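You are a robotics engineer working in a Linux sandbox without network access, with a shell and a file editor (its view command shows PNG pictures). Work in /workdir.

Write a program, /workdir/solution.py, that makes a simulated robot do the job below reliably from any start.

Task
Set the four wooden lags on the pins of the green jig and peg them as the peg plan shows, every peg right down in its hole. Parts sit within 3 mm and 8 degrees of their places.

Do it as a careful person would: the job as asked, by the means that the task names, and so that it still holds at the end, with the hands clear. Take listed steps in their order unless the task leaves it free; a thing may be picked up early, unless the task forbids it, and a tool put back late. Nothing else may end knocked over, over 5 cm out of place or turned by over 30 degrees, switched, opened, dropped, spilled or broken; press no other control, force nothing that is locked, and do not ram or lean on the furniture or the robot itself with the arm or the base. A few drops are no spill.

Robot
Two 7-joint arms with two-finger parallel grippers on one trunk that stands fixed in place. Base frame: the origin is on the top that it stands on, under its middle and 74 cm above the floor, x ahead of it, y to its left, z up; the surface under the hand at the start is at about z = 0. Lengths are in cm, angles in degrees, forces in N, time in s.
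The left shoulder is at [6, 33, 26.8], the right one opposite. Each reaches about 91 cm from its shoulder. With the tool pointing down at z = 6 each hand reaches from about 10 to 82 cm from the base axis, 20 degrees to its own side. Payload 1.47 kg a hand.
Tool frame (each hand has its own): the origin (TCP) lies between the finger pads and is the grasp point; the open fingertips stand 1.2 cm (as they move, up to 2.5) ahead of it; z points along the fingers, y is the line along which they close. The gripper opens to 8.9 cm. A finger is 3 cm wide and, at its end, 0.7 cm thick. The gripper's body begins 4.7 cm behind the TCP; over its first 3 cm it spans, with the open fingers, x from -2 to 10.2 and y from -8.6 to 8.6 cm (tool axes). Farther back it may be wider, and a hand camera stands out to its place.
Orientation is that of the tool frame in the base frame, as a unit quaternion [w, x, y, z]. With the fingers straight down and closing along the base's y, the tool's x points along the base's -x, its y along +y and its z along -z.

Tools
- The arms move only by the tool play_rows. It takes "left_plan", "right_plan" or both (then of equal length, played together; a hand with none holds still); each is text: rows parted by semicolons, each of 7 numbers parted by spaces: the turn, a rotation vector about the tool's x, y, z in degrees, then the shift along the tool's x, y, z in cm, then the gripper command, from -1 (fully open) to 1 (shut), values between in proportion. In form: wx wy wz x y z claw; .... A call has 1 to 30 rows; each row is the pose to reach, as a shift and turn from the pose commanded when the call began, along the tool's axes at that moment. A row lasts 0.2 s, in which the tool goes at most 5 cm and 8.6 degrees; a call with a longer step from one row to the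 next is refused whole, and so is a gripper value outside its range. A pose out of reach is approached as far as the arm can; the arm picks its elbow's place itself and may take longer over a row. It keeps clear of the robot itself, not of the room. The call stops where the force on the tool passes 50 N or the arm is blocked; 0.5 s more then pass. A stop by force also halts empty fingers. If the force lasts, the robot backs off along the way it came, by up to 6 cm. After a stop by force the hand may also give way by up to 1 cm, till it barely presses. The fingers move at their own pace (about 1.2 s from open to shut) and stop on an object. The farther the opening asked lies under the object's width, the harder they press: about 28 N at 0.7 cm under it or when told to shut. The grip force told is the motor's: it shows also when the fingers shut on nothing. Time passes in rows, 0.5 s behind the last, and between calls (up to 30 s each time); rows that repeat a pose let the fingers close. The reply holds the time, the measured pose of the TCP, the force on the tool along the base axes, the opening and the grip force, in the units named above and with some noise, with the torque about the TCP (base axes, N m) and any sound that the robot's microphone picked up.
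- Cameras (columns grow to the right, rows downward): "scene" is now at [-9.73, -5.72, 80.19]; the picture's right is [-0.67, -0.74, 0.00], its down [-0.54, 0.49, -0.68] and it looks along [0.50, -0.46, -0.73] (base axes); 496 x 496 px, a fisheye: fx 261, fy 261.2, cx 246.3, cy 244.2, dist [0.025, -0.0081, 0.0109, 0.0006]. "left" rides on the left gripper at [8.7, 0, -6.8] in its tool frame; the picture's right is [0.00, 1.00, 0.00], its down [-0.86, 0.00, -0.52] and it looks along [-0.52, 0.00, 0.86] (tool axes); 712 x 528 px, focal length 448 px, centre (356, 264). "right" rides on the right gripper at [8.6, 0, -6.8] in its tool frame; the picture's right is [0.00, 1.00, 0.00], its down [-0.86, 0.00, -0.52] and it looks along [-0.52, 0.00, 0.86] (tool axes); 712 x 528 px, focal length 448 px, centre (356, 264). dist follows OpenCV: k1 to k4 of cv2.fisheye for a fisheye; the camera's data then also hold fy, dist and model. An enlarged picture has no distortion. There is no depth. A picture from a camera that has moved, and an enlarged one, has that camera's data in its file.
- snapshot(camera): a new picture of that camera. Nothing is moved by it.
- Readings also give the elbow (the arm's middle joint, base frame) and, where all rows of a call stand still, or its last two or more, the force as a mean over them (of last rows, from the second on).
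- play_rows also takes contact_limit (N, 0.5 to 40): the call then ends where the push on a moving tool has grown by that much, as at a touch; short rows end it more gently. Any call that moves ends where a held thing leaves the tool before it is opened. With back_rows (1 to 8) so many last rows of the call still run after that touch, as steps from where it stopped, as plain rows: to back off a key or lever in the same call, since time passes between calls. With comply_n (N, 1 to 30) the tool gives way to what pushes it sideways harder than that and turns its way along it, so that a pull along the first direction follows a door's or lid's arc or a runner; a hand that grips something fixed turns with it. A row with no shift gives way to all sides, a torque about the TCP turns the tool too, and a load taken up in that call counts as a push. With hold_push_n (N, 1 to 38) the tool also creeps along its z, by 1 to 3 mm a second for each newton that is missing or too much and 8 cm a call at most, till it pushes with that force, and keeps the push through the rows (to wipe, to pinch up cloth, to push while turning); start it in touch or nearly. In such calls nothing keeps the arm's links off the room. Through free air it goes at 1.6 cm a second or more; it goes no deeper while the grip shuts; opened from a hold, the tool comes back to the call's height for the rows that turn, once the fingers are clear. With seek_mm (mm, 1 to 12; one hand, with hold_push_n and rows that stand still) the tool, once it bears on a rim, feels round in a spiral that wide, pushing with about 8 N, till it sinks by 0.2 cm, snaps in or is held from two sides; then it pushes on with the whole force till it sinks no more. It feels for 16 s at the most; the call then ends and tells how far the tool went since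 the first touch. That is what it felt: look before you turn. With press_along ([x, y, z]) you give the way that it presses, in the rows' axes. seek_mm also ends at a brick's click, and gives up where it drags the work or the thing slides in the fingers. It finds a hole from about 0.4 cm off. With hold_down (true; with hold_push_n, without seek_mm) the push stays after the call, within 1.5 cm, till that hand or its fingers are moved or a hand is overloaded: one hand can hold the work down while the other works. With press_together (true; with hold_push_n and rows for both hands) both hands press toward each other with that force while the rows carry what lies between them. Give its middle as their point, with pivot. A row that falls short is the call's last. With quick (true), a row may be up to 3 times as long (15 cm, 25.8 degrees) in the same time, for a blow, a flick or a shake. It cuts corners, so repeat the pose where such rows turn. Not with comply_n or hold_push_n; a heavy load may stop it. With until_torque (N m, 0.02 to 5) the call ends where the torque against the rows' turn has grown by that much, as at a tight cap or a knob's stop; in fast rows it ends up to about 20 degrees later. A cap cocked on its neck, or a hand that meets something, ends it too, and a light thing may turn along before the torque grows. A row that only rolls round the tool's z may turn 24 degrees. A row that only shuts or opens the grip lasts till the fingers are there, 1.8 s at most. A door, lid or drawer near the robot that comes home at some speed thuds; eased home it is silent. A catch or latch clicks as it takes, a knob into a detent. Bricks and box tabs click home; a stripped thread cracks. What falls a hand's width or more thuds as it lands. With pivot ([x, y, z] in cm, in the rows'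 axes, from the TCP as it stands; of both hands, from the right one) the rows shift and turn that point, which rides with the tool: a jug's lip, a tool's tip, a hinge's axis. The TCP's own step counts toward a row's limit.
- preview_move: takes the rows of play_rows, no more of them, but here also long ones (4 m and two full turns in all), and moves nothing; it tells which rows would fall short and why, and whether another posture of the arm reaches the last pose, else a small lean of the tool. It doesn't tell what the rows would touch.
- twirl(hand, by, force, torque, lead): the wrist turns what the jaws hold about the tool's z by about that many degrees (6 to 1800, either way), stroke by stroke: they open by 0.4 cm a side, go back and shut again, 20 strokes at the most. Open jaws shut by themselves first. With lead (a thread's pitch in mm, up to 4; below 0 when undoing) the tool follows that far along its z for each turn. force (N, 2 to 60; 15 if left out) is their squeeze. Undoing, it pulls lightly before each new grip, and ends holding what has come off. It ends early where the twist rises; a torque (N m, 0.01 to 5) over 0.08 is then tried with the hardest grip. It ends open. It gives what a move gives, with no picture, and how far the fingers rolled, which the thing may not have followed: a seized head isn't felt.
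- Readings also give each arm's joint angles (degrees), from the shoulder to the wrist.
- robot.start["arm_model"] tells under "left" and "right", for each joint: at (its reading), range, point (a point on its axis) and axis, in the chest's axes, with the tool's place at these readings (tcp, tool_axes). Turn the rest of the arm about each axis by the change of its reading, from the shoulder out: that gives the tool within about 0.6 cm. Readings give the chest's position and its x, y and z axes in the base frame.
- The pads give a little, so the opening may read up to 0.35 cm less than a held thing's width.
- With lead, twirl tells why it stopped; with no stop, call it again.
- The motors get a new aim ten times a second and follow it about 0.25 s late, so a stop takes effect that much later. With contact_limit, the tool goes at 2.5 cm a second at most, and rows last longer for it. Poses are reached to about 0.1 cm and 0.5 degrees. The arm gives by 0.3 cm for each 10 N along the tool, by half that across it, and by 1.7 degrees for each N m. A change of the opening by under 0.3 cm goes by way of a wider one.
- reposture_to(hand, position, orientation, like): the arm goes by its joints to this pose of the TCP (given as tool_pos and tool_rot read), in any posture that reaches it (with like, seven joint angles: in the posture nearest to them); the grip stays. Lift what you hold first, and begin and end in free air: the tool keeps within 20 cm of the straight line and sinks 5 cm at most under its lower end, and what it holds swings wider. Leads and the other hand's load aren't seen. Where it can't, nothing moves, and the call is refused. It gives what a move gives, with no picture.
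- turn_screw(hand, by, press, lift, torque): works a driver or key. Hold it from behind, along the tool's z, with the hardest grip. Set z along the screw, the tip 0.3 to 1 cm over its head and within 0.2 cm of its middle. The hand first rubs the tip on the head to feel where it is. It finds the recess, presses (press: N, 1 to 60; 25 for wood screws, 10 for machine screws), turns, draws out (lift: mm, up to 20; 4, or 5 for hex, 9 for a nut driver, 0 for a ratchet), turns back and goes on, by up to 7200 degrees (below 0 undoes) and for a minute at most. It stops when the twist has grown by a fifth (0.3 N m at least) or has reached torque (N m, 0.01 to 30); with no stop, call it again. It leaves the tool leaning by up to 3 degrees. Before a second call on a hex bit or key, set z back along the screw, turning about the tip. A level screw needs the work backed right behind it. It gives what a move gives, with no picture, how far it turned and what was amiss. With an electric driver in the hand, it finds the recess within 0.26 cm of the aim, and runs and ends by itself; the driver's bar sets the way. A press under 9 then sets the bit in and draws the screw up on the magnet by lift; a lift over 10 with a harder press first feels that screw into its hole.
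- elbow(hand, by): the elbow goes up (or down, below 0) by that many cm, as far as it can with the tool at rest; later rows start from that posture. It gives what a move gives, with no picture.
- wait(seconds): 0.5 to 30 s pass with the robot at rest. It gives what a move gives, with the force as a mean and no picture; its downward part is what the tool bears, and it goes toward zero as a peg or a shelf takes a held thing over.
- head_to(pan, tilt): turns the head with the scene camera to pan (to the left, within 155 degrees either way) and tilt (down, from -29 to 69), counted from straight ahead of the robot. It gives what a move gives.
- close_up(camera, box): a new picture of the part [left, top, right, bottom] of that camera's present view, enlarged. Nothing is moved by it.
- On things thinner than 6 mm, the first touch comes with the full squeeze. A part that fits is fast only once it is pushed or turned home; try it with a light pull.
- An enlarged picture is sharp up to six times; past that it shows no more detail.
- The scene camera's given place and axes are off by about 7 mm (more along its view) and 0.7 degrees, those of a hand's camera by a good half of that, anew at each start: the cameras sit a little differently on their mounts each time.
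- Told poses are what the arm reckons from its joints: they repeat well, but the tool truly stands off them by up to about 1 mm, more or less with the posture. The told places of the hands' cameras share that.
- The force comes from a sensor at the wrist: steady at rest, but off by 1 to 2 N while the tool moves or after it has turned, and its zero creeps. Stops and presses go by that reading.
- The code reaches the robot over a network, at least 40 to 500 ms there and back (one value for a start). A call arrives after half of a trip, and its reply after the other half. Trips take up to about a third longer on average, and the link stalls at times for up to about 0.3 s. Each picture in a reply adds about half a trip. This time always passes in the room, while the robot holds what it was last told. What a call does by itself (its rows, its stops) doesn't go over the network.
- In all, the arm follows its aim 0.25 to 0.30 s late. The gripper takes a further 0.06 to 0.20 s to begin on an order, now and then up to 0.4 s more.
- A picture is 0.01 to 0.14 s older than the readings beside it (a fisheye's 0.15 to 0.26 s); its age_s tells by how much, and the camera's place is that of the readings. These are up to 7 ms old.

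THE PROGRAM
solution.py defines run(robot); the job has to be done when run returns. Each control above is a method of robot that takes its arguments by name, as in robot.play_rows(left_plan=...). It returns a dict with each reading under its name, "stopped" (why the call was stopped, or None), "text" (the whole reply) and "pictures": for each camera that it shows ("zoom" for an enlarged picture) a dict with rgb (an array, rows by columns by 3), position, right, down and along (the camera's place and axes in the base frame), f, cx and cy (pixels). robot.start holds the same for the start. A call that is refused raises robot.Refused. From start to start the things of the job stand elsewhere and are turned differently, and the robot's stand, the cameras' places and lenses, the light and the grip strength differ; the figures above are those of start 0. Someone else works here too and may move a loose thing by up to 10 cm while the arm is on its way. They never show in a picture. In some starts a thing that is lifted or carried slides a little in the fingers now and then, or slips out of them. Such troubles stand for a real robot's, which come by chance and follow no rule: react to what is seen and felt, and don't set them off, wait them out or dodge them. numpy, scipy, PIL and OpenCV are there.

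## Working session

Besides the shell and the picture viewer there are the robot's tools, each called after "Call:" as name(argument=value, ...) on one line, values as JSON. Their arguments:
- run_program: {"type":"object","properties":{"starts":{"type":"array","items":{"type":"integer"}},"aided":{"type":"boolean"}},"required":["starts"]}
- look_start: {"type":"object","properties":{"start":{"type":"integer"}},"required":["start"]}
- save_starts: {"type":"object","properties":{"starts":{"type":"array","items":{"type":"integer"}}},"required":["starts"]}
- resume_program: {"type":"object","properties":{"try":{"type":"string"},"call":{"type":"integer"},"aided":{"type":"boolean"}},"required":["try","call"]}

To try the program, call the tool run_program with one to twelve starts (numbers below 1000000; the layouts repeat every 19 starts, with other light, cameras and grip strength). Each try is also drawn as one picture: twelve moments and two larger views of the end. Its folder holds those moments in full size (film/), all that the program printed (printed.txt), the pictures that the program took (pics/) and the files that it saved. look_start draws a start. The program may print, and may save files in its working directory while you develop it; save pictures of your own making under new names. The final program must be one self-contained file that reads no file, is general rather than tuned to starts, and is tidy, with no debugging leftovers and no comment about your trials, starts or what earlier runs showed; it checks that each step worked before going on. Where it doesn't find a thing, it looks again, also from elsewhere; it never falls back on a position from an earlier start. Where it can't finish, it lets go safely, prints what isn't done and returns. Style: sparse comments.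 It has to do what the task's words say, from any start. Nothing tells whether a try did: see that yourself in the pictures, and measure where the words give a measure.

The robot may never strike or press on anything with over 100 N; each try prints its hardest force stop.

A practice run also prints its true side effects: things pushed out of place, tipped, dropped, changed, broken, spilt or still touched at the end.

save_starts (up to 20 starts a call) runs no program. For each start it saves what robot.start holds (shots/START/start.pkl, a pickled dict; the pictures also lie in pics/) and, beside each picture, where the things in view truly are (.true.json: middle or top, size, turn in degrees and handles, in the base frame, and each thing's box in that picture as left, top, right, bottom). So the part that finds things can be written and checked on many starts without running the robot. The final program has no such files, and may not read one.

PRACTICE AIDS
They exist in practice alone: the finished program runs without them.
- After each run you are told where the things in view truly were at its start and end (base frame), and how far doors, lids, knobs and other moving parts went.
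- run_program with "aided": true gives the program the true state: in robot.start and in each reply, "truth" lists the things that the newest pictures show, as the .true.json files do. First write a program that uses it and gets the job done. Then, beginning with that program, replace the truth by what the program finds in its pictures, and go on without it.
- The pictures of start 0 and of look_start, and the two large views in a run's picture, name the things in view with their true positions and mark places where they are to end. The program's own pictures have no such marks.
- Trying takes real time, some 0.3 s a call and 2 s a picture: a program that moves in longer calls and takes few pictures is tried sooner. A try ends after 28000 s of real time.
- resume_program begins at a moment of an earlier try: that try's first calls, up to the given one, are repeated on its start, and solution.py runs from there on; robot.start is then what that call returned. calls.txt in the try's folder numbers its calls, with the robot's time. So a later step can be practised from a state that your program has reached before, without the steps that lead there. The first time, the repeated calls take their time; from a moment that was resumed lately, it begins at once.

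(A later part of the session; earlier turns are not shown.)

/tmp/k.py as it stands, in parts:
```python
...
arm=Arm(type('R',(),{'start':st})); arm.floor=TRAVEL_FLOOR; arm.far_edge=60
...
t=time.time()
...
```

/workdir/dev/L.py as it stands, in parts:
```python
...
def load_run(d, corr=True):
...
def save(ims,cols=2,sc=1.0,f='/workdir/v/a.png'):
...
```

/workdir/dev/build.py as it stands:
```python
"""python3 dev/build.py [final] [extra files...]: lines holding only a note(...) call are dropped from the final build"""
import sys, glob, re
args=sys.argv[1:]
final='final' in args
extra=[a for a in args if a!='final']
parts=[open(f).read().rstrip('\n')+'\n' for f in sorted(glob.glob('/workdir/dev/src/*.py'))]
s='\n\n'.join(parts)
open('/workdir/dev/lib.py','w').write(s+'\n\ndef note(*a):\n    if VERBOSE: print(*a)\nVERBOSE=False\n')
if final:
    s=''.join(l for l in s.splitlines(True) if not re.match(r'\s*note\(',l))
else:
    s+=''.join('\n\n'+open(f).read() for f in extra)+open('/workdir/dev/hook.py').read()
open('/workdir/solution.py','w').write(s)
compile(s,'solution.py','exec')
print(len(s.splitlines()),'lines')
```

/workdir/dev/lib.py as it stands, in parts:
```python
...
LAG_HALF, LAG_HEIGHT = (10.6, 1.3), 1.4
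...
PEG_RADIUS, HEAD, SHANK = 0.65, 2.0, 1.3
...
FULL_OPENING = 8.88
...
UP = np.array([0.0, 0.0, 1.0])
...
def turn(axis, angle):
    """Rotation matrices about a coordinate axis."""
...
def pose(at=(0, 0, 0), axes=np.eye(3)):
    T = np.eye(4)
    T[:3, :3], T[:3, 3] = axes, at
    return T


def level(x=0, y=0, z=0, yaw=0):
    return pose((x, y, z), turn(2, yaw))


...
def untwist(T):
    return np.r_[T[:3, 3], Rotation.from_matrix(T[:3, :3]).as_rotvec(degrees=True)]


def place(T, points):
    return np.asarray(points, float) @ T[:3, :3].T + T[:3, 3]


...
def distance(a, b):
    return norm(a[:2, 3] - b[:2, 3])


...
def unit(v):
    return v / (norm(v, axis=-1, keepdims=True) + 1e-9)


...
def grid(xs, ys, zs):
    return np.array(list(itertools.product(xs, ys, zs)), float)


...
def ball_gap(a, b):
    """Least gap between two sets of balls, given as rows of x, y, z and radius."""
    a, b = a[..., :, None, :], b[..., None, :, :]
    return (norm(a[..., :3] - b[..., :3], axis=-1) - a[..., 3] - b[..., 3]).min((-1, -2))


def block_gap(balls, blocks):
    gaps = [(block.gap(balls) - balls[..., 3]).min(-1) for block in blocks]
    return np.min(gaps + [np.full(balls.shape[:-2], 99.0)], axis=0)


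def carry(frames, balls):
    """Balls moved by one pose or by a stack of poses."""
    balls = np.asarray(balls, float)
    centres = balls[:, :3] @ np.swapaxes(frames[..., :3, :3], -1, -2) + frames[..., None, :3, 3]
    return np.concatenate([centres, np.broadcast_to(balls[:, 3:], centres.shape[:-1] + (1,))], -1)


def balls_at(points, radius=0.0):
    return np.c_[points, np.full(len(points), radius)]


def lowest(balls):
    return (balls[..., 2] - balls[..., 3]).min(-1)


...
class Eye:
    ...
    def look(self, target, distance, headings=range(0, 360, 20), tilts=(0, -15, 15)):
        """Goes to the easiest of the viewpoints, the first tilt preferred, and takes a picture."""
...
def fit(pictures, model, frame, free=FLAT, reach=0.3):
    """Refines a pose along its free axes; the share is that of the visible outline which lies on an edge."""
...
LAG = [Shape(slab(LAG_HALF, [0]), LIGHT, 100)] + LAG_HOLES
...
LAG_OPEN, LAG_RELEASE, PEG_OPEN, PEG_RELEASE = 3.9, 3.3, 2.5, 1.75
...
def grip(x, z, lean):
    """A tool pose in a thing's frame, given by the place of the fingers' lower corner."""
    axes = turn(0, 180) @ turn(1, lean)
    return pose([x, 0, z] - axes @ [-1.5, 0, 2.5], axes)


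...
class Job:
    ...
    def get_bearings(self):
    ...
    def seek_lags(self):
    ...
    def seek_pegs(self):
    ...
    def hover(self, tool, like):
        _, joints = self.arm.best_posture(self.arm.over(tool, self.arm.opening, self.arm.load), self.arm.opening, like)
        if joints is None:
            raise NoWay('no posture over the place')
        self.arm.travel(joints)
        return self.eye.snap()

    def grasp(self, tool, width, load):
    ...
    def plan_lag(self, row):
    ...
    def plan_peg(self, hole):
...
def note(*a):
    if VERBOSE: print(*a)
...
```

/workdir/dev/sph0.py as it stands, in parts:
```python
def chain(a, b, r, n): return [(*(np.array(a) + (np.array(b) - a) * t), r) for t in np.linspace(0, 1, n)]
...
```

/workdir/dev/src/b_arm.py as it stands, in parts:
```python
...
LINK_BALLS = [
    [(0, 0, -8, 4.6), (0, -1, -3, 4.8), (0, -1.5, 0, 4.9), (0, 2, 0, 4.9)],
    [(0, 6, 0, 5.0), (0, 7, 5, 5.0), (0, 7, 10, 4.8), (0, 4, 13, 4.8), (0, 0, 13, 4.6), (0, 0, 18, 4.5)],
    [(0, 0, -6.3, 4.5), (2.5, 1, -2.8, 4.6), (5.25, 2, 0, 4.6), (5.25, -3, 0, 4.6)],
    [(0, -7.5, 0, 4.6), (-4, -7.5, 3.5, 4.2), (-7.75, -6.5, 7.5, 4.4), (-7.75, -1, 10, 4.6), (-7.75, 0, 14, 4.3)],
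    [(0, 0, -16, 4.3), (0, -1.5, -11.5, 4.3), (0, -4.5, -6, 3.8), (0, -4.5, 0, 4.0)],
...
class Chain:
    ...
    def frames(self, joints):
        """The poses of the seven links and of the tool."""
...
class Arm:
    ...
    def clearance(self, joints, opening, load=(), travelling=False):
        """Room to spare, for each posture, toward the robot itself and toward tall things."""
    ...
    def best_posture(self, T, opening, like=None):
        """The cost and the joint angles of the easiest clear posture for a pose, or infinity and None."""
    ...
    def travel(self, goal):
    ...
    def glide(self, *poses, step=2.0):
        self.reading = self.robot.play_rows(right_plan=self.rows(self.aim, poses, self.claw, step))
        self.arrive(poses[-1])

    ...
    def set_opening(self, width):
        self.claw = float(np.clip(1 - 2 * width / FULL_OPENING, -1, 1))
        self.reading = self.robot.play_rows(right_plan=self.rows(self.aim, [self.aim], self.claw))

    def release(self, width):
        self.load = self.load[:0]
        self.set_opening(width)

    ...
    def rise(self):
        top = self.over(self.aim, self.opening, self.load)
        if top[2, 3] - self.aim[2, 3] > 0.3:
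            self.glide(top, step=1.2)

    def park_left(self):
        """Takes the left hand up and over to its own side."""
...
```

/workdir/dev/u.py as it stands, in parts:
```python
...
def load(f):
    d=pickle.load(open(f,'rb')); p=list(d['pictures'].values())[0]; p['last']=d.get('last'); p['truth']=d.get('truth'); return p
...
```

View /workdir/v/a.png

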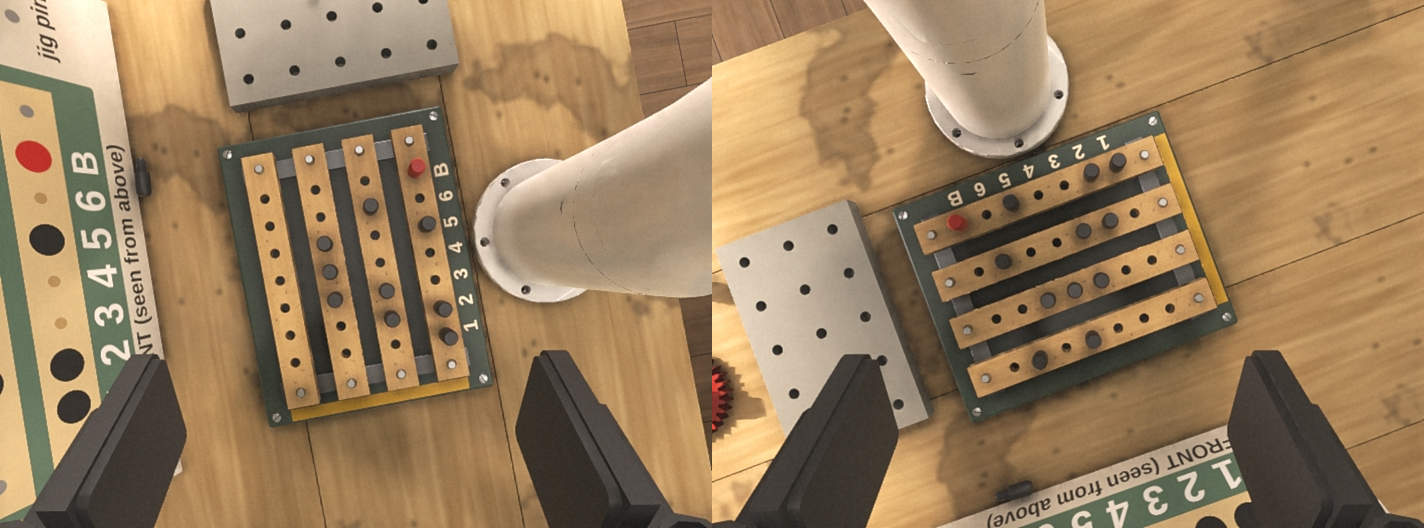

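```bash
cd /workdir && cat > /tmp/x.py <<'E'
import sys,glob; sys.path.insert(0,'dev')
from L import *
rows=[]
for d in sorted(glob.glob('runs/01[02]_start*')):
    R=load_run(d.split('/')[1]); last=R.start
    for e in R.log:
        if e['name']=='reposture_to':
            a=np.array(last['right_joint angles']); b=np.array(e['kw']['like'])
            F=R.arm.chain.frames(np.linspace(a,b,40))[-1]; P=F[:,:3,3]
            u=unit(P[-1]-P[0]); t=np.clip((P-P[0])@u,0,norm(P[-1]-P[0])); dev=norm(P-P[0]-t[:,None]*u,axis=1).max()
            sink=min(P[0,2],P[-1,2])-P[:,2].min()
            ok='out' in e
            dt=e['out']['time']-last['time'] if ok else 0
            if not ok or (abs(a-b).max()>130 and 2<last['right_opening']<3):
                print(d[5:],e['n'],'ok ' if ok else 'REF',last['right_opening'],a.round().astype(int),b.round().astype(int),'dev %.1f sink %.1f zmin %.1f dt %.1f'%(dev,sink,P[:,2].min(),dt),P[0].round(),P[-1].round())
        last=e['last']
R=load_run('012_start3'); e=R.log[76]; print(e['kw'],e['out']['text'])
E
python3 /tmp/x.py | cut -c1-220
```

```text
010_start0 37 ok  2.6 [ 48 -14   2 156 -17  60 153] [-31 -22  17 143  11  71 -39] dev 2.2 sink 0.0 zmin 9.2 dt 4.7 [ 26. -18.   9.] [ 35. -38.  19.]
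010_start0 53 ok  2.6 [ 57 -15   9 156  -7  62 163] [ 12 -29  -1 146  12  75 -27] dev 1.6 sink 0.0 zmin 9.2 dt 4.7 [ 18. -14.   9.] [ 31. -23.  21.]
010_start0 69 ok  2.6 [ 30 -34  20 151  11  71  72] [ -37  -16   -2  158   23   56 -144] dev 5.9 sink 0.0 zmin 9.2 dt 5.0 [ 22. -13.  19.] [ 29. -43.   9.]
010_start1 248 ok  2.48 [ 26 -19   2 164 -36  58 143] [-110    0   60  144  -24   67  156] dev 4.4 sink 0.0 zmin 8.8 dt 3.5 [ 29. -32.   9.] [ 18. -59.   9.]
010_start3 77 REF 2.59 [  -6   25   79  138  -18   82 -160] [  6 -14  35 118 -11 102   7] dev 4.7 sink 0.0 zmin 9.2 dt 0.0 [ 13. -11.   9.] [ 31. -18.  30.]
010_start3 117 ok  2.59 [ 128  -32  -37  164  -15   69 -159] [ -18  -28   -1  169   29   52 -130] dev 7.1 sink 0.0 zmin 9.2 dt 3.8 [  4. -16.  10.] [ 29. -33.   9.]
010_start4 42 ok  2.6 [ 55 -13   2 154 -18  59 152] [-43 -37   8 153  15  65 -18] dev 5.0 sink 0.0 zmin 9.2 dt 4.5 [ 24. -15.   9.] [ 31. -46.  21.]
010_start4 43 ok  2.6 [-45 -37  10 153  16  65 -18] [ -51  -30   -1  168   17   63 -152] dev 1.3 sink 0.0 zmin 9.2 dt 3.5 [ 31. -46.  21.] [ 21. -43.   9.]
010_start4 100 ok  2.6 [-32 -32   2 143   0  82  34] [ -51  -30   -1  168   17   63 -152] dev 0.8 sink 0.0 zmin 9.2 dt 4.6 [ 28. -46.  24.] [ 21. -43.   9.]
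010_start4 157 ok  2.6 [ 49 -15  29 154   0  63 163] [  9 -24  12 146  15  62  18] dev 2.9 sink 0.0 zmin 9.2 dt 4.1 [ 13. -11.   9.] [ 35. -18.  19.]
010_start4 158 ok  2.6 [  9 -24  12 146  15  62  19] [ -51  -30   -1  168   17   63 -152] dev 5.4 sink 0.0 zmin 9.2 dt 4.2 [ 35. -18.  19.] [ 21. -43.   9.]
010_start5 81 ok  2.6 [ 83   7 -18 135 -13  72 162] [ -1 -28  -1 143  -8  92 -21] dev 5.0 sink 0.0 zmin 9.2 dt 4.8 [23. -9.  9.] [ 27. -37.  23.]
010_start5 82 ok  2.6 [  0 -28  -1 143  -8  92 -21] [ -59  -30   -5  170   14   72 -160] dev 1.6 sink 0.0 zmin 9.2 dt 3.8 [ 27. -37.  23.] [ 17. -41.   9.]
010_start5 139 REF 2.6 [115  14 -41 131  -3  78 164] [119 -14 -39 112   1  75  -6] dev 3.4 sink 0.0 zmin 9.1 dt 0.0 [17. -7.  9.] [13. 10. 34.]
012_start10 38 ok  2.61 [ 46 -14   6 156 -14  60 155] [ -5 -18  -5 142   1  83  -6] dev 2.4 sink 0.0 zmin 9.2 dt 4.3 [ 24. -17.   9.] [ 30. -37.  18.]
012_start10 39 ok  2.61 [ -4 -18  -6 142   1  82  -6] [ -51  -31    0  169   17   63 -152] dev 0.7 sink 0.0 zmin 9.2 dt 3.8 [ 30. -37.  18.] [ 21. -43.   9.]
012_start10 54 REF 2.61 [ 61 -13   9 155 -11  61 159] [ 28 -31   4 146  14  69  -9] dev 0.9 sink 0.0 zmin 9.2 dt 0.0 [ 18. -12.   9.] [ 29. -13.  22.]
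012_start10 55 ok  2.61 [ 61 -13   9 155 -11  61 159] [ 12 -33  -5 153  -3  66   7] dev 3.2 sink 0.0 zmin 9.2 dt 4.3 [ 18. -12.   9.] [ 33. -30.  19.]
012_start10 56 ok  2.61 [ 12 -33  -5 153  -3  66   7] [ -39  -24   -5  164   19   59 -146] dev 1.4 sink 0.0 zmin 9.2 dt 3.9 [ 33. -30.  19.] [ 25. -43.   9.]
012_start10 70 ok  2.61 [113 -58 -54 177 -59  49  29] [ -26  -26   -3  166   12   46 -128] dev 8.4 sink 0.0 zmin 9.0 dt 4.0 [11. -9.  9.] [ 29. -42.   9.]
012_start3 53 REF 2.59 [  -6   26   80  138  -18   82 -159] [  8 -14  34 118 -11 103   8] dev 4.7 sink 0.0 zmin 9.2 dt 0.0 [ 13. -11.   9.] [ 31. -17.  30.]
012_start3 54 REF 2.59 [  -6   26   80  138  -18   82 -159] [ 14 -20  72 132 -23  94 -32] dev 2.8 sink 0.0 zmin 9.2 dt 0.0 [ 13. -11.   9.] [19. -9. 24.]
012_start3 56 REF 2.59 [  -4   -1   70  118  -22   95 -169] [ 39 -21  -1 167 -34  68 152] dev 4.5 sink 0.0 zmin 9.2 dt 0.0 [28. -7. 24.] [ 25. -32.   9.]
012_start3 57 REF 2.59 [  -4   -1   70  118  -22   95 -169] [ 38 -21   8 165 -37  71 118] dev 3.2 sink 0.0 zmin 11.4 dt 0.0 [28. -7. 24.] [ 27. -31.  11.]
012_start3 58 REF 2.59 [  -4   -1   70  118  -22   95 -169] [ 41 -25   3 158 -33  84 124] dev 3.0 sink 0.0 zmin 16.9 dt 0.0 [28. -7. 24.] [ 27. -31.  17.]
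012_start3 59 ok  2.59 [  -4   -1   70  118  -22   95 -169] [ 27  -1  27 140 -30  96   9] dev 1.1 sink 0.0 zmin 17.0 dt 5.2 [28. -7. 24.] [ 28. -25.  17.]
012_start3 60 ok  2.59 [ 24  -1  30 140 -30  95   9] [ 39 -21  -1 167 -34  68 152] dev 1.7 sink 0.0 zmin 9.2 dt 3.8 [ 28. -25.  17.] [ 25. -32.   9.]
012_start3 75 REF 2.59 [ 128  -31  -38  164  -14   68 -159] [ 47 -29 -11 144 -25  76  50] dev 6.0 sink 0.0 zmin 9.2 dt 0.0 [  4. -16.   9.] [ 34. -22.  23.]
012_start3 77 ok  2.59 [ 91 -40 -35 145 -14  76 -85] [ 18 -28   1 169 -30  52 130] dev 3.9 sink 0.0 zmin 9.2 dt 5.0 [ 22. -10.  23.] [ 29. -33.   9.]
012_start4 38 REF 2.6 [ 55 -13   2 155 -18  59 153] [-34 -48  -4 160  16  85 -47] dev 3.5 sink 0.0 zmin 9.2 dt 0.0 [ 24. -15.   9.] [ 24. -38.  20.]
012_start4 39 ok  2.6 [ 55 -13   2 155 -18  59 153] [ -3 -28  -3 150   0  66 -13] dev 2.7 sink 0.0 zmin 9.2 dt 4.7 [ 24. -15.   9.] [ 34. -36.  18.]
012_start4 40 ok  2.6 [ -3 -28  -3 150   0  65 -12] [ -51  -30   -1  168   17   63 -152] dev 1.8 sink 0.0 zmin 9.2 dt 3.7 [ 34. -36.  18.] [ 21. -43.   9.]
012_start4 55 ok  2.6 [ 54 -21  12 161  -8  62 159] [ -4 -31   8 144   8  69 -20] dev 3.4 sink 0.0 zmin 9.2 dt 4.6 [ 18. -16.   9.] [ 36. -29.  23.]
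012_start4 70 ok  2.6 [ 62 -28  14 166   3  53 159] [ -1 -34   0 154   7  69 -11] dev 4.3 sink 0.0 zmin 9.1 dt 4.4 [ 13. -12.   9.] [ 31. -31.  18.]
012_start5 39 ok  2.6 [ 85   3 -21 139 -15  70 163] [  7 -29  -4 144  -6  91 -15] dev 3.6 sink 0.0 zmin 9.2 dt 4.6 [ 23. -11.   9.] [ 27. -34.  22.]
012_start5 40 ok  2.6 [  7 -29  -4 144  -6  91 -15] [ -49  -28   -2  169   22   69 -154] dev 0.2 sink 0.0 zmin 9.2 dt 3.6 [ 27. -34.  22.] [ 21. -39.   9.]
012_start5 56 REF 2.6 [ 64  -7  -1 110  -9 105 156] [ -39  -21   -4  165   26   64 -150] dev 6.5 sink 0.0 zmin 9.2 dt 0.0 [24. -6. 31.] [ 25. -39.   9.]
012_start5 58 REF 2.6 [  5 -25   2 144   7  97  40] [ -39  -21   -4  165   26   64 -150] dev 1.6 sink 0.0 zmin 9.2 dt 0.0 [ 23. -28.  21.] [ 25. -39.   9.]
012_start5 59 ok  2.6 [  5 -25   2 144   7  97  40] [ -29  -22   -1  162   27   73 -127] dev 0.7 sink 0.0 zmin 11.3 dt 4.5 [ 23. -28.  21.] [ 25. -33.  11.]
012_start5 76 ok  2.6 [ 18 -46  34 153  11  81  48] [ -22  -25   -4  166   26   53 -134] dev 3.8 sink 0.0 zmin 9.2 dt 4.5 [ 20. -17.  20.] [ 29. -36.   9.]
012_start5 102 ok  2.48 [  47  -28  -58  162  -16   78 -159] [ 32  -9 -43 144 -21  80  13] dev 0.4 sink 0.0 zmin 8.8 dt 4.3 [ 18. -34.   9.] [ 28. -44.  13.]
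012_start5 103 ok  2.48 [ 28  -9 -39 144 -20  79  12] [ 23   1 -48 146 -36  65 150] dev 0.5 sink 0.0 zmin 8.8 dt 3.7 [ 28. -44.  13.] [ 26. -55.   9.]
012_start5 148 ok  2.48 [ 22 -26   5 168 -17  69 157] [-108   -1   79  148  -46   59  144] dev 3.0 sink 0.1 zmin 8.7 dt 3.4 [ 21. -33.   9.] [ 26. -59.   9.]
012_start6 38 ok  2.61 [ 110  -31  -36  164  -13   68 -159] [ -51  -30   -1  168   17   63 -152] dev 7.8 sink 0.0 zmin 9.2 dt 4.0 [  9. -16.   9.] [ 21. -43.   9.]
012_start6 52 REF 2.61 [ 49  -8   7 150 -13  61 157] [-30 -41  -3 156  20  80 -42] dev 3.0 sink 0.0 zmin 9.2 dt 0.0 [ 24. -14.   9.] [ 28. -37.  21.]
012_start6 53 ok  2.61 [ 49  -8   7 150 -13  61 157] [ -1 -29   6 145  -5  82 -17] dev 3.0 sink 0.0 zmin 9.2 dt 4.7 [ 24. -14.   9.] [ 30. -34.  21.]
012_start6 54 ok  2.61 [  0 -29   5 145  -5  82 -17] [ -44  -23    0  164   21   59 -148] dev 0.9 sink 0.0 zmin 9.2 dt 3.4 [ 30. -34.  21.] [ 25. -43.   9.]
012_start6 118 ok  2.48 [-54 -14  18 153  11  74 118] [ -84  -16    4  164   59   43 -128] dev 4.3 sink 0.0 zmin 8.9 dt 5.6 [ 23. -43.  11.] [ 20. -60.   9.]
012_start7 38 ok  2.6 [ 49 -14   2 156 -17  59 153] [  6 -33 -16 135   0  71 -24] dev 4.7 sink 0.0 zmin 9.2 dt 4.6 [ 25. -18.   9.] [ 40. -38.  31.]
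012_start7 54 REF 2.6 [ 81 -13 -13 154 -15  63 165] [ 27 -31   3 146  15  69  -9] dev 0.9 sink 0.0 zmin 9.2 dt 0.0 [ 18. -13.   9.] [ 29. -14.  22.]
012_start7 55 ok  2.6 [ 81 -13 -13 154 -15  63 165] [  9 -33  -3 152  -1  67   7] dev 3.1 sink 0.0 zmin 9.2 dt 4.4 [ 18. -13.   9.] [ 33. -30.  19.]
012_start7 56 ok  2.6 [  8 -33  -3 152  -1  66   7] [ -44  -23    0  164   21   59 -148] dev 1.4 sink 0.0 zmin 9.2 dt 3.9 [ 33. -30.  19.] [ 25. -43.   9.]
012_start7 70 ok  2.6 [ 67 -32  13 168   3  54 158] [  1 -35  -1 155   6  69 -11] dev 4.4 sink 0.0 zmin 9.1 dt 4.4 [ 12. -13.   9.] [ 30. -31.  18.]
012_start8 33 REF 3.88 [ -15  -44    1  166   25   52 -127] [ 44 -33   3 177  49  25 -86] dev 4.0 sink 0.0 zmin 8.9 dt 0.0 [ 34. -34.  17.] [ 23. -11.   9.]
012_start8 35 REF 3.88 [   3  -47   10  176   38   38 -116] [ 44 -33   3 177  49  25 -86] dev 1.5 sink 0.0 zmin 8.9 dt 0.0 [ 32. -24.  13.] [ 23. -11.   9.]
012_start8 37 REF 3.88 [ 24 -49   4 168  32  39 -99] [ 44 -33   3 177  49  25 -86] dev 1.4 sink 0.0 zmin 8.9 dt 0.0 [ 32. -15.  21.] [ 23. -11.   9.]
012_start8 39 REF 3.88 [ 33 -41   3 173  40  24 -97] [ 44 -33   3 177  49  25 -86] dev 0.5 sink 0.0 zmin 8.9 dt 0.0 [ 32. -13.  16.] [ 23. -11.   9.]
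012_start8 41 REF 3.88 [ 25 -44  -5 166  43  29 -98] [ 44 -33   3 177  49  25 -86] dev 1.8 sink 0.0 zmin 8.9 dt 0.0 [ 38. -16.  23.] [ 23. -11.   9.]
012_start8 43 REF 3.88 [ 39 -33  -3 171  42  33 -97] [ 44 -33   3 177  49  25 -86] dev 0.3 sink 0.0 zmin 8.9 dt 0.0 [ 27. -11.  12.] [ 23. -11.   9.]
012_start8 45 REF 3.88 [ 33 -37   0 174  44  22 -87] [ 44 -33   3 177  49  25 -86] dev 0.5 sink 0.0 zmin 8.9 dt 0.0 [ 32. -14.  14.] [ 23. -11.   9.]
012_start8 47 REF 3.88 [ 38 -42   6 176  41  35 -79] [ 44 -33   3 177  49  25 -86] dev 0.2 sink 0.0 zmin 8.9 dt 0.0 [ 23. -11.  12.] [ 23. -11.   9.]
012_start8 62 REF 3.96 [  15  -48    1  142   31   94 -105] [ 44 -34   3 177  49  25 -86] dev 4.8 sink 0.0 zmin 8.9 dt 0.0 [ 23. -15.  34.] [ 23. -11.   9.]
012_start8 64 REF 3.96 [ 24 -42  -1 160  35  51 -86] [ 44 -34   3 177  49  25 -86] dev 1.7 sink 0.0 zmin 8.9 dt 0.0 [ 31. -13.  22.] [ 23. -11.   9.]
012_start8 66 REF 3.96 [ 37 -38   6 169  38  38 -76] [ 44 -34   3 177  49  25 -86] dev 0.4 sink 0.0 zmin 8.9 dt 0.0 [25. -9. 15.] [ 23. -11.   9.]
012_start8 68 REF 3.96 [ 35 -42  -2 164  42  36 -80] [ 44 -34   3 177  49  25 -86] dev 1.1 sink 0.0 zmin 8.9 dt 0.0 [32. -9. 23.] [ 23. -11.   9.]
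012_start8 70 REF 3.96 [ 42 -33   3 169  50  27 -76] [ 44 -34   3 177  49  25 -86] dev 0.2 sink 0.0 zmin 8.9 dt 0.0 [28. -7. 15.] [ 23. -11.   9.]
012_start8 72 REF 3.96 [ 38 -34  11 175  52  35 -75] [ 44 -34   3 177  49  25 -86] dev 0.0 sink 0.0 zmin 8.9 dt 0.0 [ 21. -10.   9.] [ 23. -11.   9.]
012_start8 74 REF 3.96 [ 47 -44   5 164  47  38 -77] [ 44 -34   3 177  49  25 -86] dev 1.0 sink 0.0 zmin 8.9 dt 0.0 [23. -2. 23.] [ 23. -11.   9.]
012_start8 76 REF 3.96 [ 44 -37  -5 174  50  38 -84] [ 44 -34   3 177  49  25 -86] dev 0.1 sink 0.0 zmin 8.9 dt 0.0 [22. -9. 12.] [ 23. -11.   9.]
012_start8 98 ok  2.6 [ 28 -15  -1 129  14  63  90] [ -49  -28   -2  169   22   69 -154] dev 8.4 sink 0.0 zmin 9.2 dt 5.7 [ 41. -10.  26.] [ 21. -39.   9.]
012_start8 113 ok  2.6 [112   1 -42 141  -9  72 169] [ 37 -21  -1 131   1  72  13] dev 2.8 sink 0.0 zmin 9.2 dt 4.3 [ 18. -10.   9.] [ 35. -12.  26.]
012_start8 114 ok  2.6 [ 36 -21   0 132   1  72  13] [ -39  -21   -4  164   26   64 -150] dev 5.4 sink 0.0 zmin 9.2 dt 4.1 [ 35. -12.  26.] [ 25. -39.   9.]
012_start8 129 ok  2.6 [-10 -37  26 152  14  65  66] [ -22  -25   -4  166   26   53 -134] dev 1.4 sink 0.0 zmin 9.2 dt 4.9 [ 33. -25.  19.] [ 29. -36.   9.]
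012_start8 155 ok  2.44 [  47  -27  -58  162  -16   78 -159] [  2 -32  -3 165 -25  75   0] dev 0.8 sink 0.0 zmin 8.8 dt 4.1 [ 18. -34.   9.] [ 22. -42.  13.]
012_start8 156 ok  2.44 [  3 -32  -4 165 -25  75   1] [-30 -21   4 169 -56  51 138] dev 1.1 sink 0.0 zmin 8.8 dt 3.7 [ 22. -42.  13.] [ 21. -55.   9.]
{'hand': 'right', 'position': [29.3068359866833, -32.902817634706054, 9.199673530870983], 'orientation': [0.15301163205052776, 0.6905001496702802, -0.6901908698495264, 0.15308019773605233], 'like': [18.00976944412764, -2
left_tool_pos: [33.09, 32.9, 51.84]
left_tool_rot: [0.0, 0.0, 1.0, 0.0]
left_wrist_force: [-0.2, 0.0, 0.1]
left_torque: [0.01, -0.02, 0.0]
left_opening: 8.88
left_finger_force: 0.0
left_joint angles: [31.7, -29.0, -17.0, 92.2, -9.1, 115.5, -167.2]
left_elbow: [-1.51, 39.49, 54.89]
right_tool_pos: [29.99, -32.33, 9.78]
right_tool_rot: [0.137, 0.697, -0.685, 0.159]
right_wrist_force: [11.3, 12.2, 11.1]
right_torque: [0.57, 0.31, 0.27]
right_opening: 2.64
right_finger_force: 28.1
right_joint angles: [16.4, -29.7, 3.5, 168.7, -28.3, 51.0, 128.4]
right_elbow: [-3.62, -35.53, 54.91]
chest position: [0.01, -0.01, 26.81]
chest axes: [[1.0, 0.0, 0.0001], [0.0, 1.0, -0.0001], [-0.0001, 0.0001, 1.0]]
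head pan, tilt: [-63.9, 68.8]
```

```bash
cd /workdir && cat > /tmp/x.py <<'E'
import sys,glob; sys.path.insert(0,'dev')
from L import *
R=load_run('012_start3')
for e in R.log[75:84]:
    o=e.get('out',{}); print(e['n'],e['name'],o.get('time'),o.get('right_tool_pos'),o.get('right_wrist_force'),o.get('right_torque'),o.get('right_opening'),e.get('pic'),[l for l in o.get('text','').split('\n') if 'sound' in l])
print(R.log[76]['out'].keys())
a=np.array(R.log[75]['out']['right_joint angles']); b=np.array(R.log[76]['kw']['like'])
F=R.arm.chain.frames(np.linspace(a,b,12))[-1]
hold=grip(-0.4,-1.2,25)
for T in F:
    L=T@inv(hold); print(T[:3,3].round(1),place(L,[[10.6,0,-1.4],[-10.6,0,-1.4]]).round(1).tolist())
E
python3 /tmp/x.py | cut -c1-520; ls runs/012_start3/film
```

```text
76 reposture_to 135.6 [22.36, -10.3, 22.76] [2.9, 0.5, 4.2] [-0.05, 0.31, 0.01] 2.59 None []
77 reposture_to 140.6 [29.99, -32.33, 9.78] [11.3, 12.2, 11.1] [0.57, 0.31, 0.27] 2.64 None []
78 play_rows 142.3 [29.99, -32.33, 9.76] [4.9, 0.3, 6.3] [0.34, 0.68, -0.27] 3.19 None []
79 play_rows 144.0 [29.99, -32.33, 9.75] [4.8, 0.2, 6.3] [0.35, 0.67, -0.27] 8.88 None []
80 reposture_to 146.0 [23.6, -29.22, 29.64] [5.1, 0.5, 5.6] [0.36, 0.57, -0.36] 8.88 None []
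81 snapshot None None None None None 18 []
82 play_rows 147.1 [23.61, -29.23, 29.62] [5.1, 0.2, 5.5] [0.4, 0.57, -0.36] 8.88 None []
83 reposture_to 148.3 [24.18, -25.51, 29.64] [5.3, 0.5, 5.3] [0.34, 0.59, -0.36] 8.88 None []
84 snapshot None None None None None 19 []
dict_keys(['stopped', 'text', 'time', 'left_tool_pos', 'left_tool_rot', 'left_wrist_force', 'left_torque', 'left_opening', 'left_finger_force', 'left_joint angles', 'left_elbow', 'right_tool_pos', 'right_tool_rot', 'right_wrist_force', 'right_torque', 'right_opening', 'right_finger_force', 'right_joint angles', 'right_elbow', 'chest position', 'chest axes', 'head pan, tilt', 'truth'])
[ 22.3 -10.3  22.7] [[13.8, -6.7, 16.6], [32.1, -15.2, 22.9]]
[ 23.9 -11.7  21.6] [[17.7, -5.7, 14.7], [31.1, -19.9, 22.9]]
[ 25.5 -13.3  20.5] [[22.4, -5.9, 12.8], [28.8, -23.5, 22.6]]
[ 26.8 -15.1  19.3] [[27.4, -7.5, 11.2], [25.9, -25.7, 22.1]]
[ 28.  -17.   18.1] [[31.9, -10.7, 9.9], [23.0, -26.3, 21.0]]
[ 29.  -19.1  16.9] [[35.6, -15.0, 8.9], [20.7, -25.7, 19.5]]
[ 29.7 -21.3  15.6] [[38.0, -20.3, 8.3], [19.4, -24.3, 17.5]]
[ 30.2 -23.5  14.4] [[39.0, -26.0, 7.9], [19.4, -22.5, 15.2]]
[ 30.5 -25.9  13.1] [[38.4, -31.5, 7.6], [20.6, -21.1, 12.7]]
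[ 30.4 -28.3  11.8] [[36.3, -36.5, 7.3], [23.0, -20.3, 10.2]]
[ 30.  -30.6  10.5] [[33.2, -40.6, 6.8], [26.1, -20.7, 8.0]]
[ 29.3 -32.9   9.2] [[29.3, -43.6, 6.1], [29.3, -22.4, 6.1]]
00_0s.png
01_13s.png
02_34s.png
03_45s.png
04_56s.png
05_74s.png
06_85s.png
07_105s.png
08_125s.png
09_141s.png
10_167s.png
11_179s.png
```

```bash
cd /workdir && cat > /tmp/x.py <<'E'
import sys,glob; sys.path.insert(0,'dev')
from L import *
im=np.array(Image.open('runs/012_start3/film/09_141s.png').convert('RGB'))
print(im.shape)
save([cv2.resize(im[60:330,130:400],None,fx=3,fy=3,interpolation=cv2.INTER_CUBIC)],1)
for r in ('012_start3','012_start8','010_start3'):
  R=load_run(r)
  print(r,[(e['n'],e['out']['right_wrist_force'],int(e['out']['right_joint angles'][6])) for e in R.log if 'right_wrist_force' in e.get('out',{}) and e['name']=='reposture_to' and norm(e['out']['right_wrist_force'])>2][:22])
E
python3 /tmp/x.py | cut -c1-1220
```

```text
(400, 640, 3)
012_start3 [(5, [2.0, 0.3, 1.8], 141), (7, [3.0, 0.2, 3.3], 151), (9, [3.2, 0.5, 4.9], 127), (11, [3.3, -0.1, 6.2], 0), (13, [1.7, 0.3, 4.6], -140), (15, [2.6, 0.2, 3.2], 138), (18, [2.8, 0.0, 2.6], 159), (47, [-5.1, -0.2, -4.2], -158), (59, [5.7, 0.3, 3.9], 9), (60, [5.2, 0.5, 3.8], 151), (69, [-5.3, -0.3, -5.6], -159), (76, [2.9, 0.5, 4.2], -84), (77, [11.3, 12.2, 11.1], 128), (80, [5.1, 0.5, 5.6], 137), (83, [5.3, 0.5, 5.3], 144), (85, [4.9, 0.4, 4.6], 103), (87, [4.4, 0.5, 4.4], 141), (89, [5.6, 0.4, 6.3], 151), (91, [5.1, 0.4, 6.3], 130), (95, [4.6, 0.2, 4.8], 148), (98, [4.6, 0.1, 4.9], 154), (100, [4.9, 0.6, 4.8], 103)]
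012_start8 [(156, [-1.1, 1.0, -1.5], 137)]
010_start3 [(5, [2.0, 0.1, 1.6], 141), (7, [3.0, 0.3, 3.4], 151), (9, [3.0, 0.5, 4.6], 127), (11, [3.0, 0.5, 5.9], 0), (13, [1.9, 0.4, 4.6], -140), (15, [2.6, 0.1, 3.1], 138), (18, [2.8, 0.1, 2.1], 160), (71, [-5.5, -0.2, -4.2], -158), (80, [4.1, 0.3, 5.7], -138), (83, [4.0, 0.7, 5.7], -142), (85, [4.5, 0.4, 6.5], -151), (87, [4.1, 0.3, 6.6], -115), (89, [3.6, 0.3, 4.8], -104), (99, [3.7, 0.5, 5.7], -151), (111, [-3.8, -0.2, -7.3], -159), (117, [3.7, 1.7, 9.5], -130)]
```

View /workdir/v/a.png

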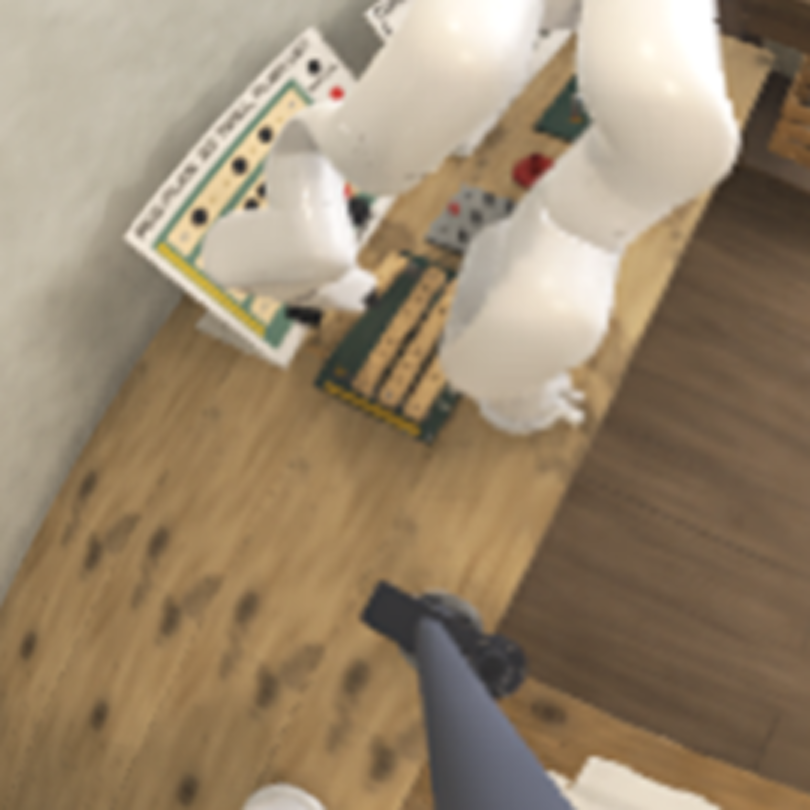

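```bash
cd /workdir && cat > /tmp/x.py <<'E'
import sys,glob,re; sys.path.insert(0,'dev')
from L import *
out=[]
for d in sorted(glob.glob('runs/012_start*')):
    R=load_run(d.split('/')[1]); last=R.start
    holds=[]
    for l in open(d+'/notes.txt'):
        m=re.match(r'\[\d+s c(\d+) p\d+\] LAG .* hold \[(.*?)\] ([\d.]+)',l)
        if m: holds.append((int(m[1]),pose(np.array(m[2].split(),float),turn(0,180)@turn(1,float(m[3])))))
    for e in R.log:
        if e['name']=='reposture_to' and abs(last['right_opening']-2.6)<0.03 and last['right_finger_force']>15:
            hold=[h for n,h in holds if n<e['n']][-1]
            a=np.array(last['right_joint angles']); b=np.array(e['kw']['like'])
            ok='out' in e
            if ok: b=np.array(e['out']['right_joint angles'])
            fr=R.arm.chain.frames(np.linspace(a,b,60)); F=fr[-1]
            L=F@inv(hold); tilt=np.degrees(np.arccos(np.clip(L[:,2,2],-1,1)))
            body=carry(L,balls_at(grid(np.linspace(-10.6,10.6,12),[-1.3,1.3],[0,-1.4])))
            links=[carry(f,bb) for f,bb in zip(fr,LINK_BALLS)]
            g=ball_gap(body,np.concatenate(links[:2],1)).min(); c=block_gap(body,[R.arm.column]).min()
            rot=norm(untwist(inv(F[0])@F[-1])[3:])
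            tt=np.degrees(np.arccos(-F[:,2,2]))
            if abs(a-b).max()>120 or g<3 or not ok:
                out.append((ok,'%s c%d %s dJ7 %4.0f rot %3.0f tilt %2.0f tooltilt %2.0f..%2.0f low %.1f self %.1f col %.1f xmax %.0f'%(d[9:],e['n'],'ok ' if ok else 'REF',b[6]-a[6],rot,tilt.max(),tt.min(),tt.max(),lowest(body).min(),g,c,body[...,0].max())))
        last=e['last']
for ok,l in sorted(out,key=lambda x:x[0]): print(l)
E
python3 /tmp/x.py | cut -c1-220
```

```text
start10 c54 REF dJ7 -168 rot 122 tilt 35 tooltilt 10..25 low 6.0 self 13.7 col 10.9 xmax 36
start3 c53 REF dJ7  167 rot 140 tilt 82 tooltilt 35..45 low 5.8 self 11.6 col 7.0 xmax 36
start3 c54 REF dJ7  127 rot 155 tilt 99 tooltilt 42..58 low 5.7 self 11.6 col 7.0 xmax 27
start3 c56 REF dJ7  321 rot  35 tilt 89 tooltilt 40..47 low 5.6 self 11.5 col 11.1 xmax 39
start3 c57 REF dJ7  287 rot  73 tilt 91 tooltilt 40..50 low 6.0 self 10.6 col 10.1 xmax 39
start3 c58 REF dJ7  293 rot  59 tilt 92 tooltilt 40..51 low 9.8 self 11.1 col 10.9 xmax 38
start3 c75 REF dJ7  209 rot  90 tilt 42 tooltilt 17..25 low 5.6 self 8.3 col 1.4 xmax 43
start4 c38 REF dJ7 -199 rot 100 tilt 44 tooltilt 18..25 low 5.7 self 3.6 col 3.3 xmax 33
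start5 c56 REF dJ7 -306 rot 176 tilt 64 tooltilt 28..35 low 6.1 self 12.5 col 12.3 xmax 35
start5 c58 REF dJ7 -190 rot 141 tilt 71 tooltilt 35..37 low 5.7 self 6.6 col 6.8 xmax 30
start6 c52 REF dJ7 -199 rot 107 tilt 44 tooltilt 19..25 low 5.9 self 7.0 col 6.8 xmax 37
start7 c54 REF dJ7 -173 rot 124 tilt 36 tooltilt 11..25 low 6.1 self 13.9 col 10.3 xmax 36
start10 c38 ok  dJ7 -161 rot 102 tilt 51 tooltilt 25..26 low 5.7 self 10.6 col 10.7 xmax 36
start10 c39 ok  dJ7 -146 rot 102 tilt 51 tooltilt 25..26 low 6.0 self 10.1 col 8.8 xmax 36
start10 c55 ok  dJ7 -152 rot  88 tilt 31 tooltilt  5..25 low 6.0 self 11.9 col 10.9 xmax 42
start10 c56 ok  dJ7 -152 rot  92 tilt 31 tooltilt  5..25 low 6.0 self 11.5 col 11.2 xmax 42
start10 c70 ok  dJ7 -156 rot   4 tilt 10 tooltilt  2..12 low 5.6 self 12.8 col 8.6 xmax 32
start3 c59 ok  dJ7  178 rot 176 tilt 100 tooltilt 40..61 low 6.3 self 13.3 col 13.7 xmax 38
start3 c60 ok  dJ7  142 rot 148 tilt 98 tooltilt 42..61 low 6.1 self 9.9 col 9.5 xmax 35
start3 c77 ok  dJ7  213 rot 118 tilt 31 tooltilt  5..24 low 6.5 self 11.4 col 11.1 xmax 40
start4 c39 ok  dJ7 -165 rot  95 tilt 34 tooltilt  7..25 low 6.1 self 13.1 col 12.8 xmax 43
start4 c40 ok  dJ7 -139 rot  88 tilt 32 tooltilt  7..25 low 6.1 self 13.1 col 8.7 xmax 43
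start4 c55 ok  dJ7 -178 rot 113 tilt 32 tooltilt  4..25 low 6.1 self 12.0 col 7.3 xmax 45
start4 c56 ok  dJ7 -127 rot  73 tilt 27 tooltilt  4..25 low 6.1 self 14.9 col 12.9 xmax 45
start4 c70 ok  dJ7 -170 rot  97 tilt 22 tooltilt 10..12 low 6.1 self 9.0 col 7.8 xmax 40
start5 c39 ok  dJ7 -178 rot 123 tilt 62 tooltilt 27..35 low 6.1 self 8.7 col 10.9 xmax 34
start5 c40 ok  dJ7 -138 rot  89 tilt 61 tooltilt 27..35 low 6.1 self 8.7 col 8.7 xmax 31
start5 c59 ok  dJ7 -165 rot 131 tilt 72 tooltilt 37..40 low 6.1 self 6.2 col 6.3 xmax 29
start5 c76 ok  dJ7 -182 rot 106 tilt 36 tooltilt 11..25 low 6.1 self 4.5 col 6.1 xmax 33
start6 c38 ok  dJ7    6 rot 158 tilt  1 tooltilt 25..25 low 6.0 self 8.3 col 1.3 xmax 33
start6 c53 ok  dJ7 -174 rot 119 tilt 44 tooltilt 19..25 low 6.1 self 10.0 col 10.5 xmax 38
start6 c54 ok  dJ7 -130 rot  80 tilt 44 tooltilt 18..25 low 6.1 self 10.1 col 11.2 xmax 37
start7 c38 ok  dJ7 -177 rot 109 tilt 27 tooltilt  1..25 low 6.0 self 17.2 col 13.7 xmax 50
start7 c39 ok  dJ7 -128 rot  74 tilt 18 tooltilt 10..25 low 6.0 self 13.1 col 8.7 xmax 50
start7 c55 ok  dJ7 -158 rot  90 tilt 32 tooltilt  6..25 low 6.1 self 11.9 col 10.3 xmax 42
start7 c56 ok  dJ7 -154 rot  94 tilt 32 tooltilt  6..25 low 6.1 self 11.5 col 11.1 xmax 42
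start7 c70 ok  dJ7 -169 rot  94 tilt 23 tooltilt 10..12 low 6.1 self 8.2 col 6.5 xmax 39
start8 c98 ok  dJ7 -243 rot 161 tilt 49 tooltilt 14..35 low 6.1 self 13.1 col 8.7 xmax 47
start8 c113 ok  dJ7 -156 rot 121 tilt 44 tooltilt  3..35 low 6.1 self 14.4 col 10.3 xmax 42
start8 c114 ok  dJ7 -163 rot  76 tilt 41 tooltilt  3..35 low 6.0 self 16.4 col 12.8 xmax 43
start8 c129 ok  dJ7 -200 rot 153 tilt 31 tooltilt  3..25 low 6.1 self 9.6 col 9.3 xmax 40
```

```bash
cd /workdir && cat > dev/p_drop.py <<'E'
def run(robot):
    job = Job(robot); arm = job.arm
    arm.park_left()
    job.get_bearings()
    rng = np.random.default_rng(int(abs(job.lags[0][0, 3]) * 1000))
    def look_round(tag, spots):
        arm.set_opening(FULL_OPENING)
        for t, h, kw in spots:
            try:
                job.eye.look(place(job.jig, t), h, **kw); note(tag, t, h, kw)
            except Setback as e:
                note('noview', t, e)
    def toss(yaws, hold, x, y, z):
        for _ in range(40):
            T = job.jig @ level(rng.uniform(*x), rng.uniform(*y), z, rng.uniform(*yaws)) @ hold
            T2 = pose([0, 5 * (1 if z > 8 else -1), 0]) @ T
            if arm.best_posture(T2, arm.opening, arm.joints)[1] is None: continue
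            _, q = arm.best_posture(T, arm.opening, arm.joints)
            if q is not None and abs(q - arm.joints).max() < 140 and arm.clearance(q[None], arm.opening, arm.load)[0] > 0:
                arm.travel(q)
                arm.load = arm.load[:0]
                arm.claw = 1 - 2 * (arm.opening + 1) / FULL_OPENING
                arm.glide(T2, step=1.3)
                return
    def drop_lag():
        hold, up, down = job.plan_lag(3)
        lag = up.tool @ inv(hold)
        job.lags = [l for l in job.lags if distance(l, lag) > 1]
        arm.set_opening(LAG_OPEN)
        p = job.hover(up.tool, up.joints)
        job.grasp(fit([p], LAG, lag).frame @ hold, 2.6, balls_at(place(inv(hold), grid(np.linspace(-10.6, 10.6, 12), [-1.3, 1.3], [-LAG_HEIGHT]))))
        toss((-180, 180), hold, (-1, 6), (2, 18), 7.6)
    def drop_peg(x, y):
        hole = sorted(set(job.plan) - job.pegged)[-1]
        if rng.random() < 0.25 and any(p.colour == 'red' for p in job.pegs): hole = (0, 6)
        peg, hold, up, down = job.plan_peg(hole)
        job.pegs = [o for o in job.pegs if o is not peg]
        arm.set_opening(PEG_OPEN)
        job.hover(up.tool, up.joints)
        job.grasp(up.tool, 1.3, balls_at(place(inv(hold), [-(HEAD + SHANK) * UP])))
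        toss((-180, 180), hold, x, y, 9.5)
    def safely(f, *a):
        try:
            f(*a)
        except Setback as e:
            note('SETBACK', e); arm.release(arm.opening + 0.6); arm.rise()
            if f == job.set_lag or f == drop_lag: job.seek_lags()
    if MODE == 'lag':
        safely(job.set_lag, 0)
        oblique = [([0, 4, 1], 36, dict(headings=range(h - 30, h + 31, 15), tilts=(-40, 40))) for h in (0, 90, 180, 270)]
        for _ in range(3):
            safely(drop_lag)
            look_round('lagview', [([0, 4, 1], 42, {}), ([0, 20, 0], 42, {})] + oblique)
    else:
        for _ in range(2):
            for row in range(4):
                if row not in job.seated: safely(job.set_lag, row)
        job.plan = {h: c for h, c in job.plan.items() if h[0] in job.seated and h not in ((0, 1), (1, 1))}
        job.seek_pegs()
        for hole in ((1, 2), (2, 3)): safely(job.set_peg, hole)
        for x, y in (((-6, 7), (-26, -16)), ((-6, 7), (-26, -16)), ((-5, 6), (-12, 2)), ((-5, 6), (-12, 2)), ((-5, 6), (-12, 2)), ((-6, 7), (-20, -12))):
            safely(drop_peg, x, y)
        spots = [([0, 0, 1], 30, {}), ([0, -21, 1], 32, {}), ([12, -10, 0], 34, {}), ([5, 20, 0], 36, {}), ([-15, -20, 0], 36, {})]
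        spots += [([0, y, 2], 22, dict(headings=(70, 90, 110, 250, 270, 290), tilts=(t,))) for y in (-6, 6) for t in (-20, 20)]
        look_round('pegview', spots)
E
echo "MODE='lag'" > /tmp/m.py; python3 dev/build.py /tmp/m.py dev/p_drop.py
```

```text
1275 lines
```

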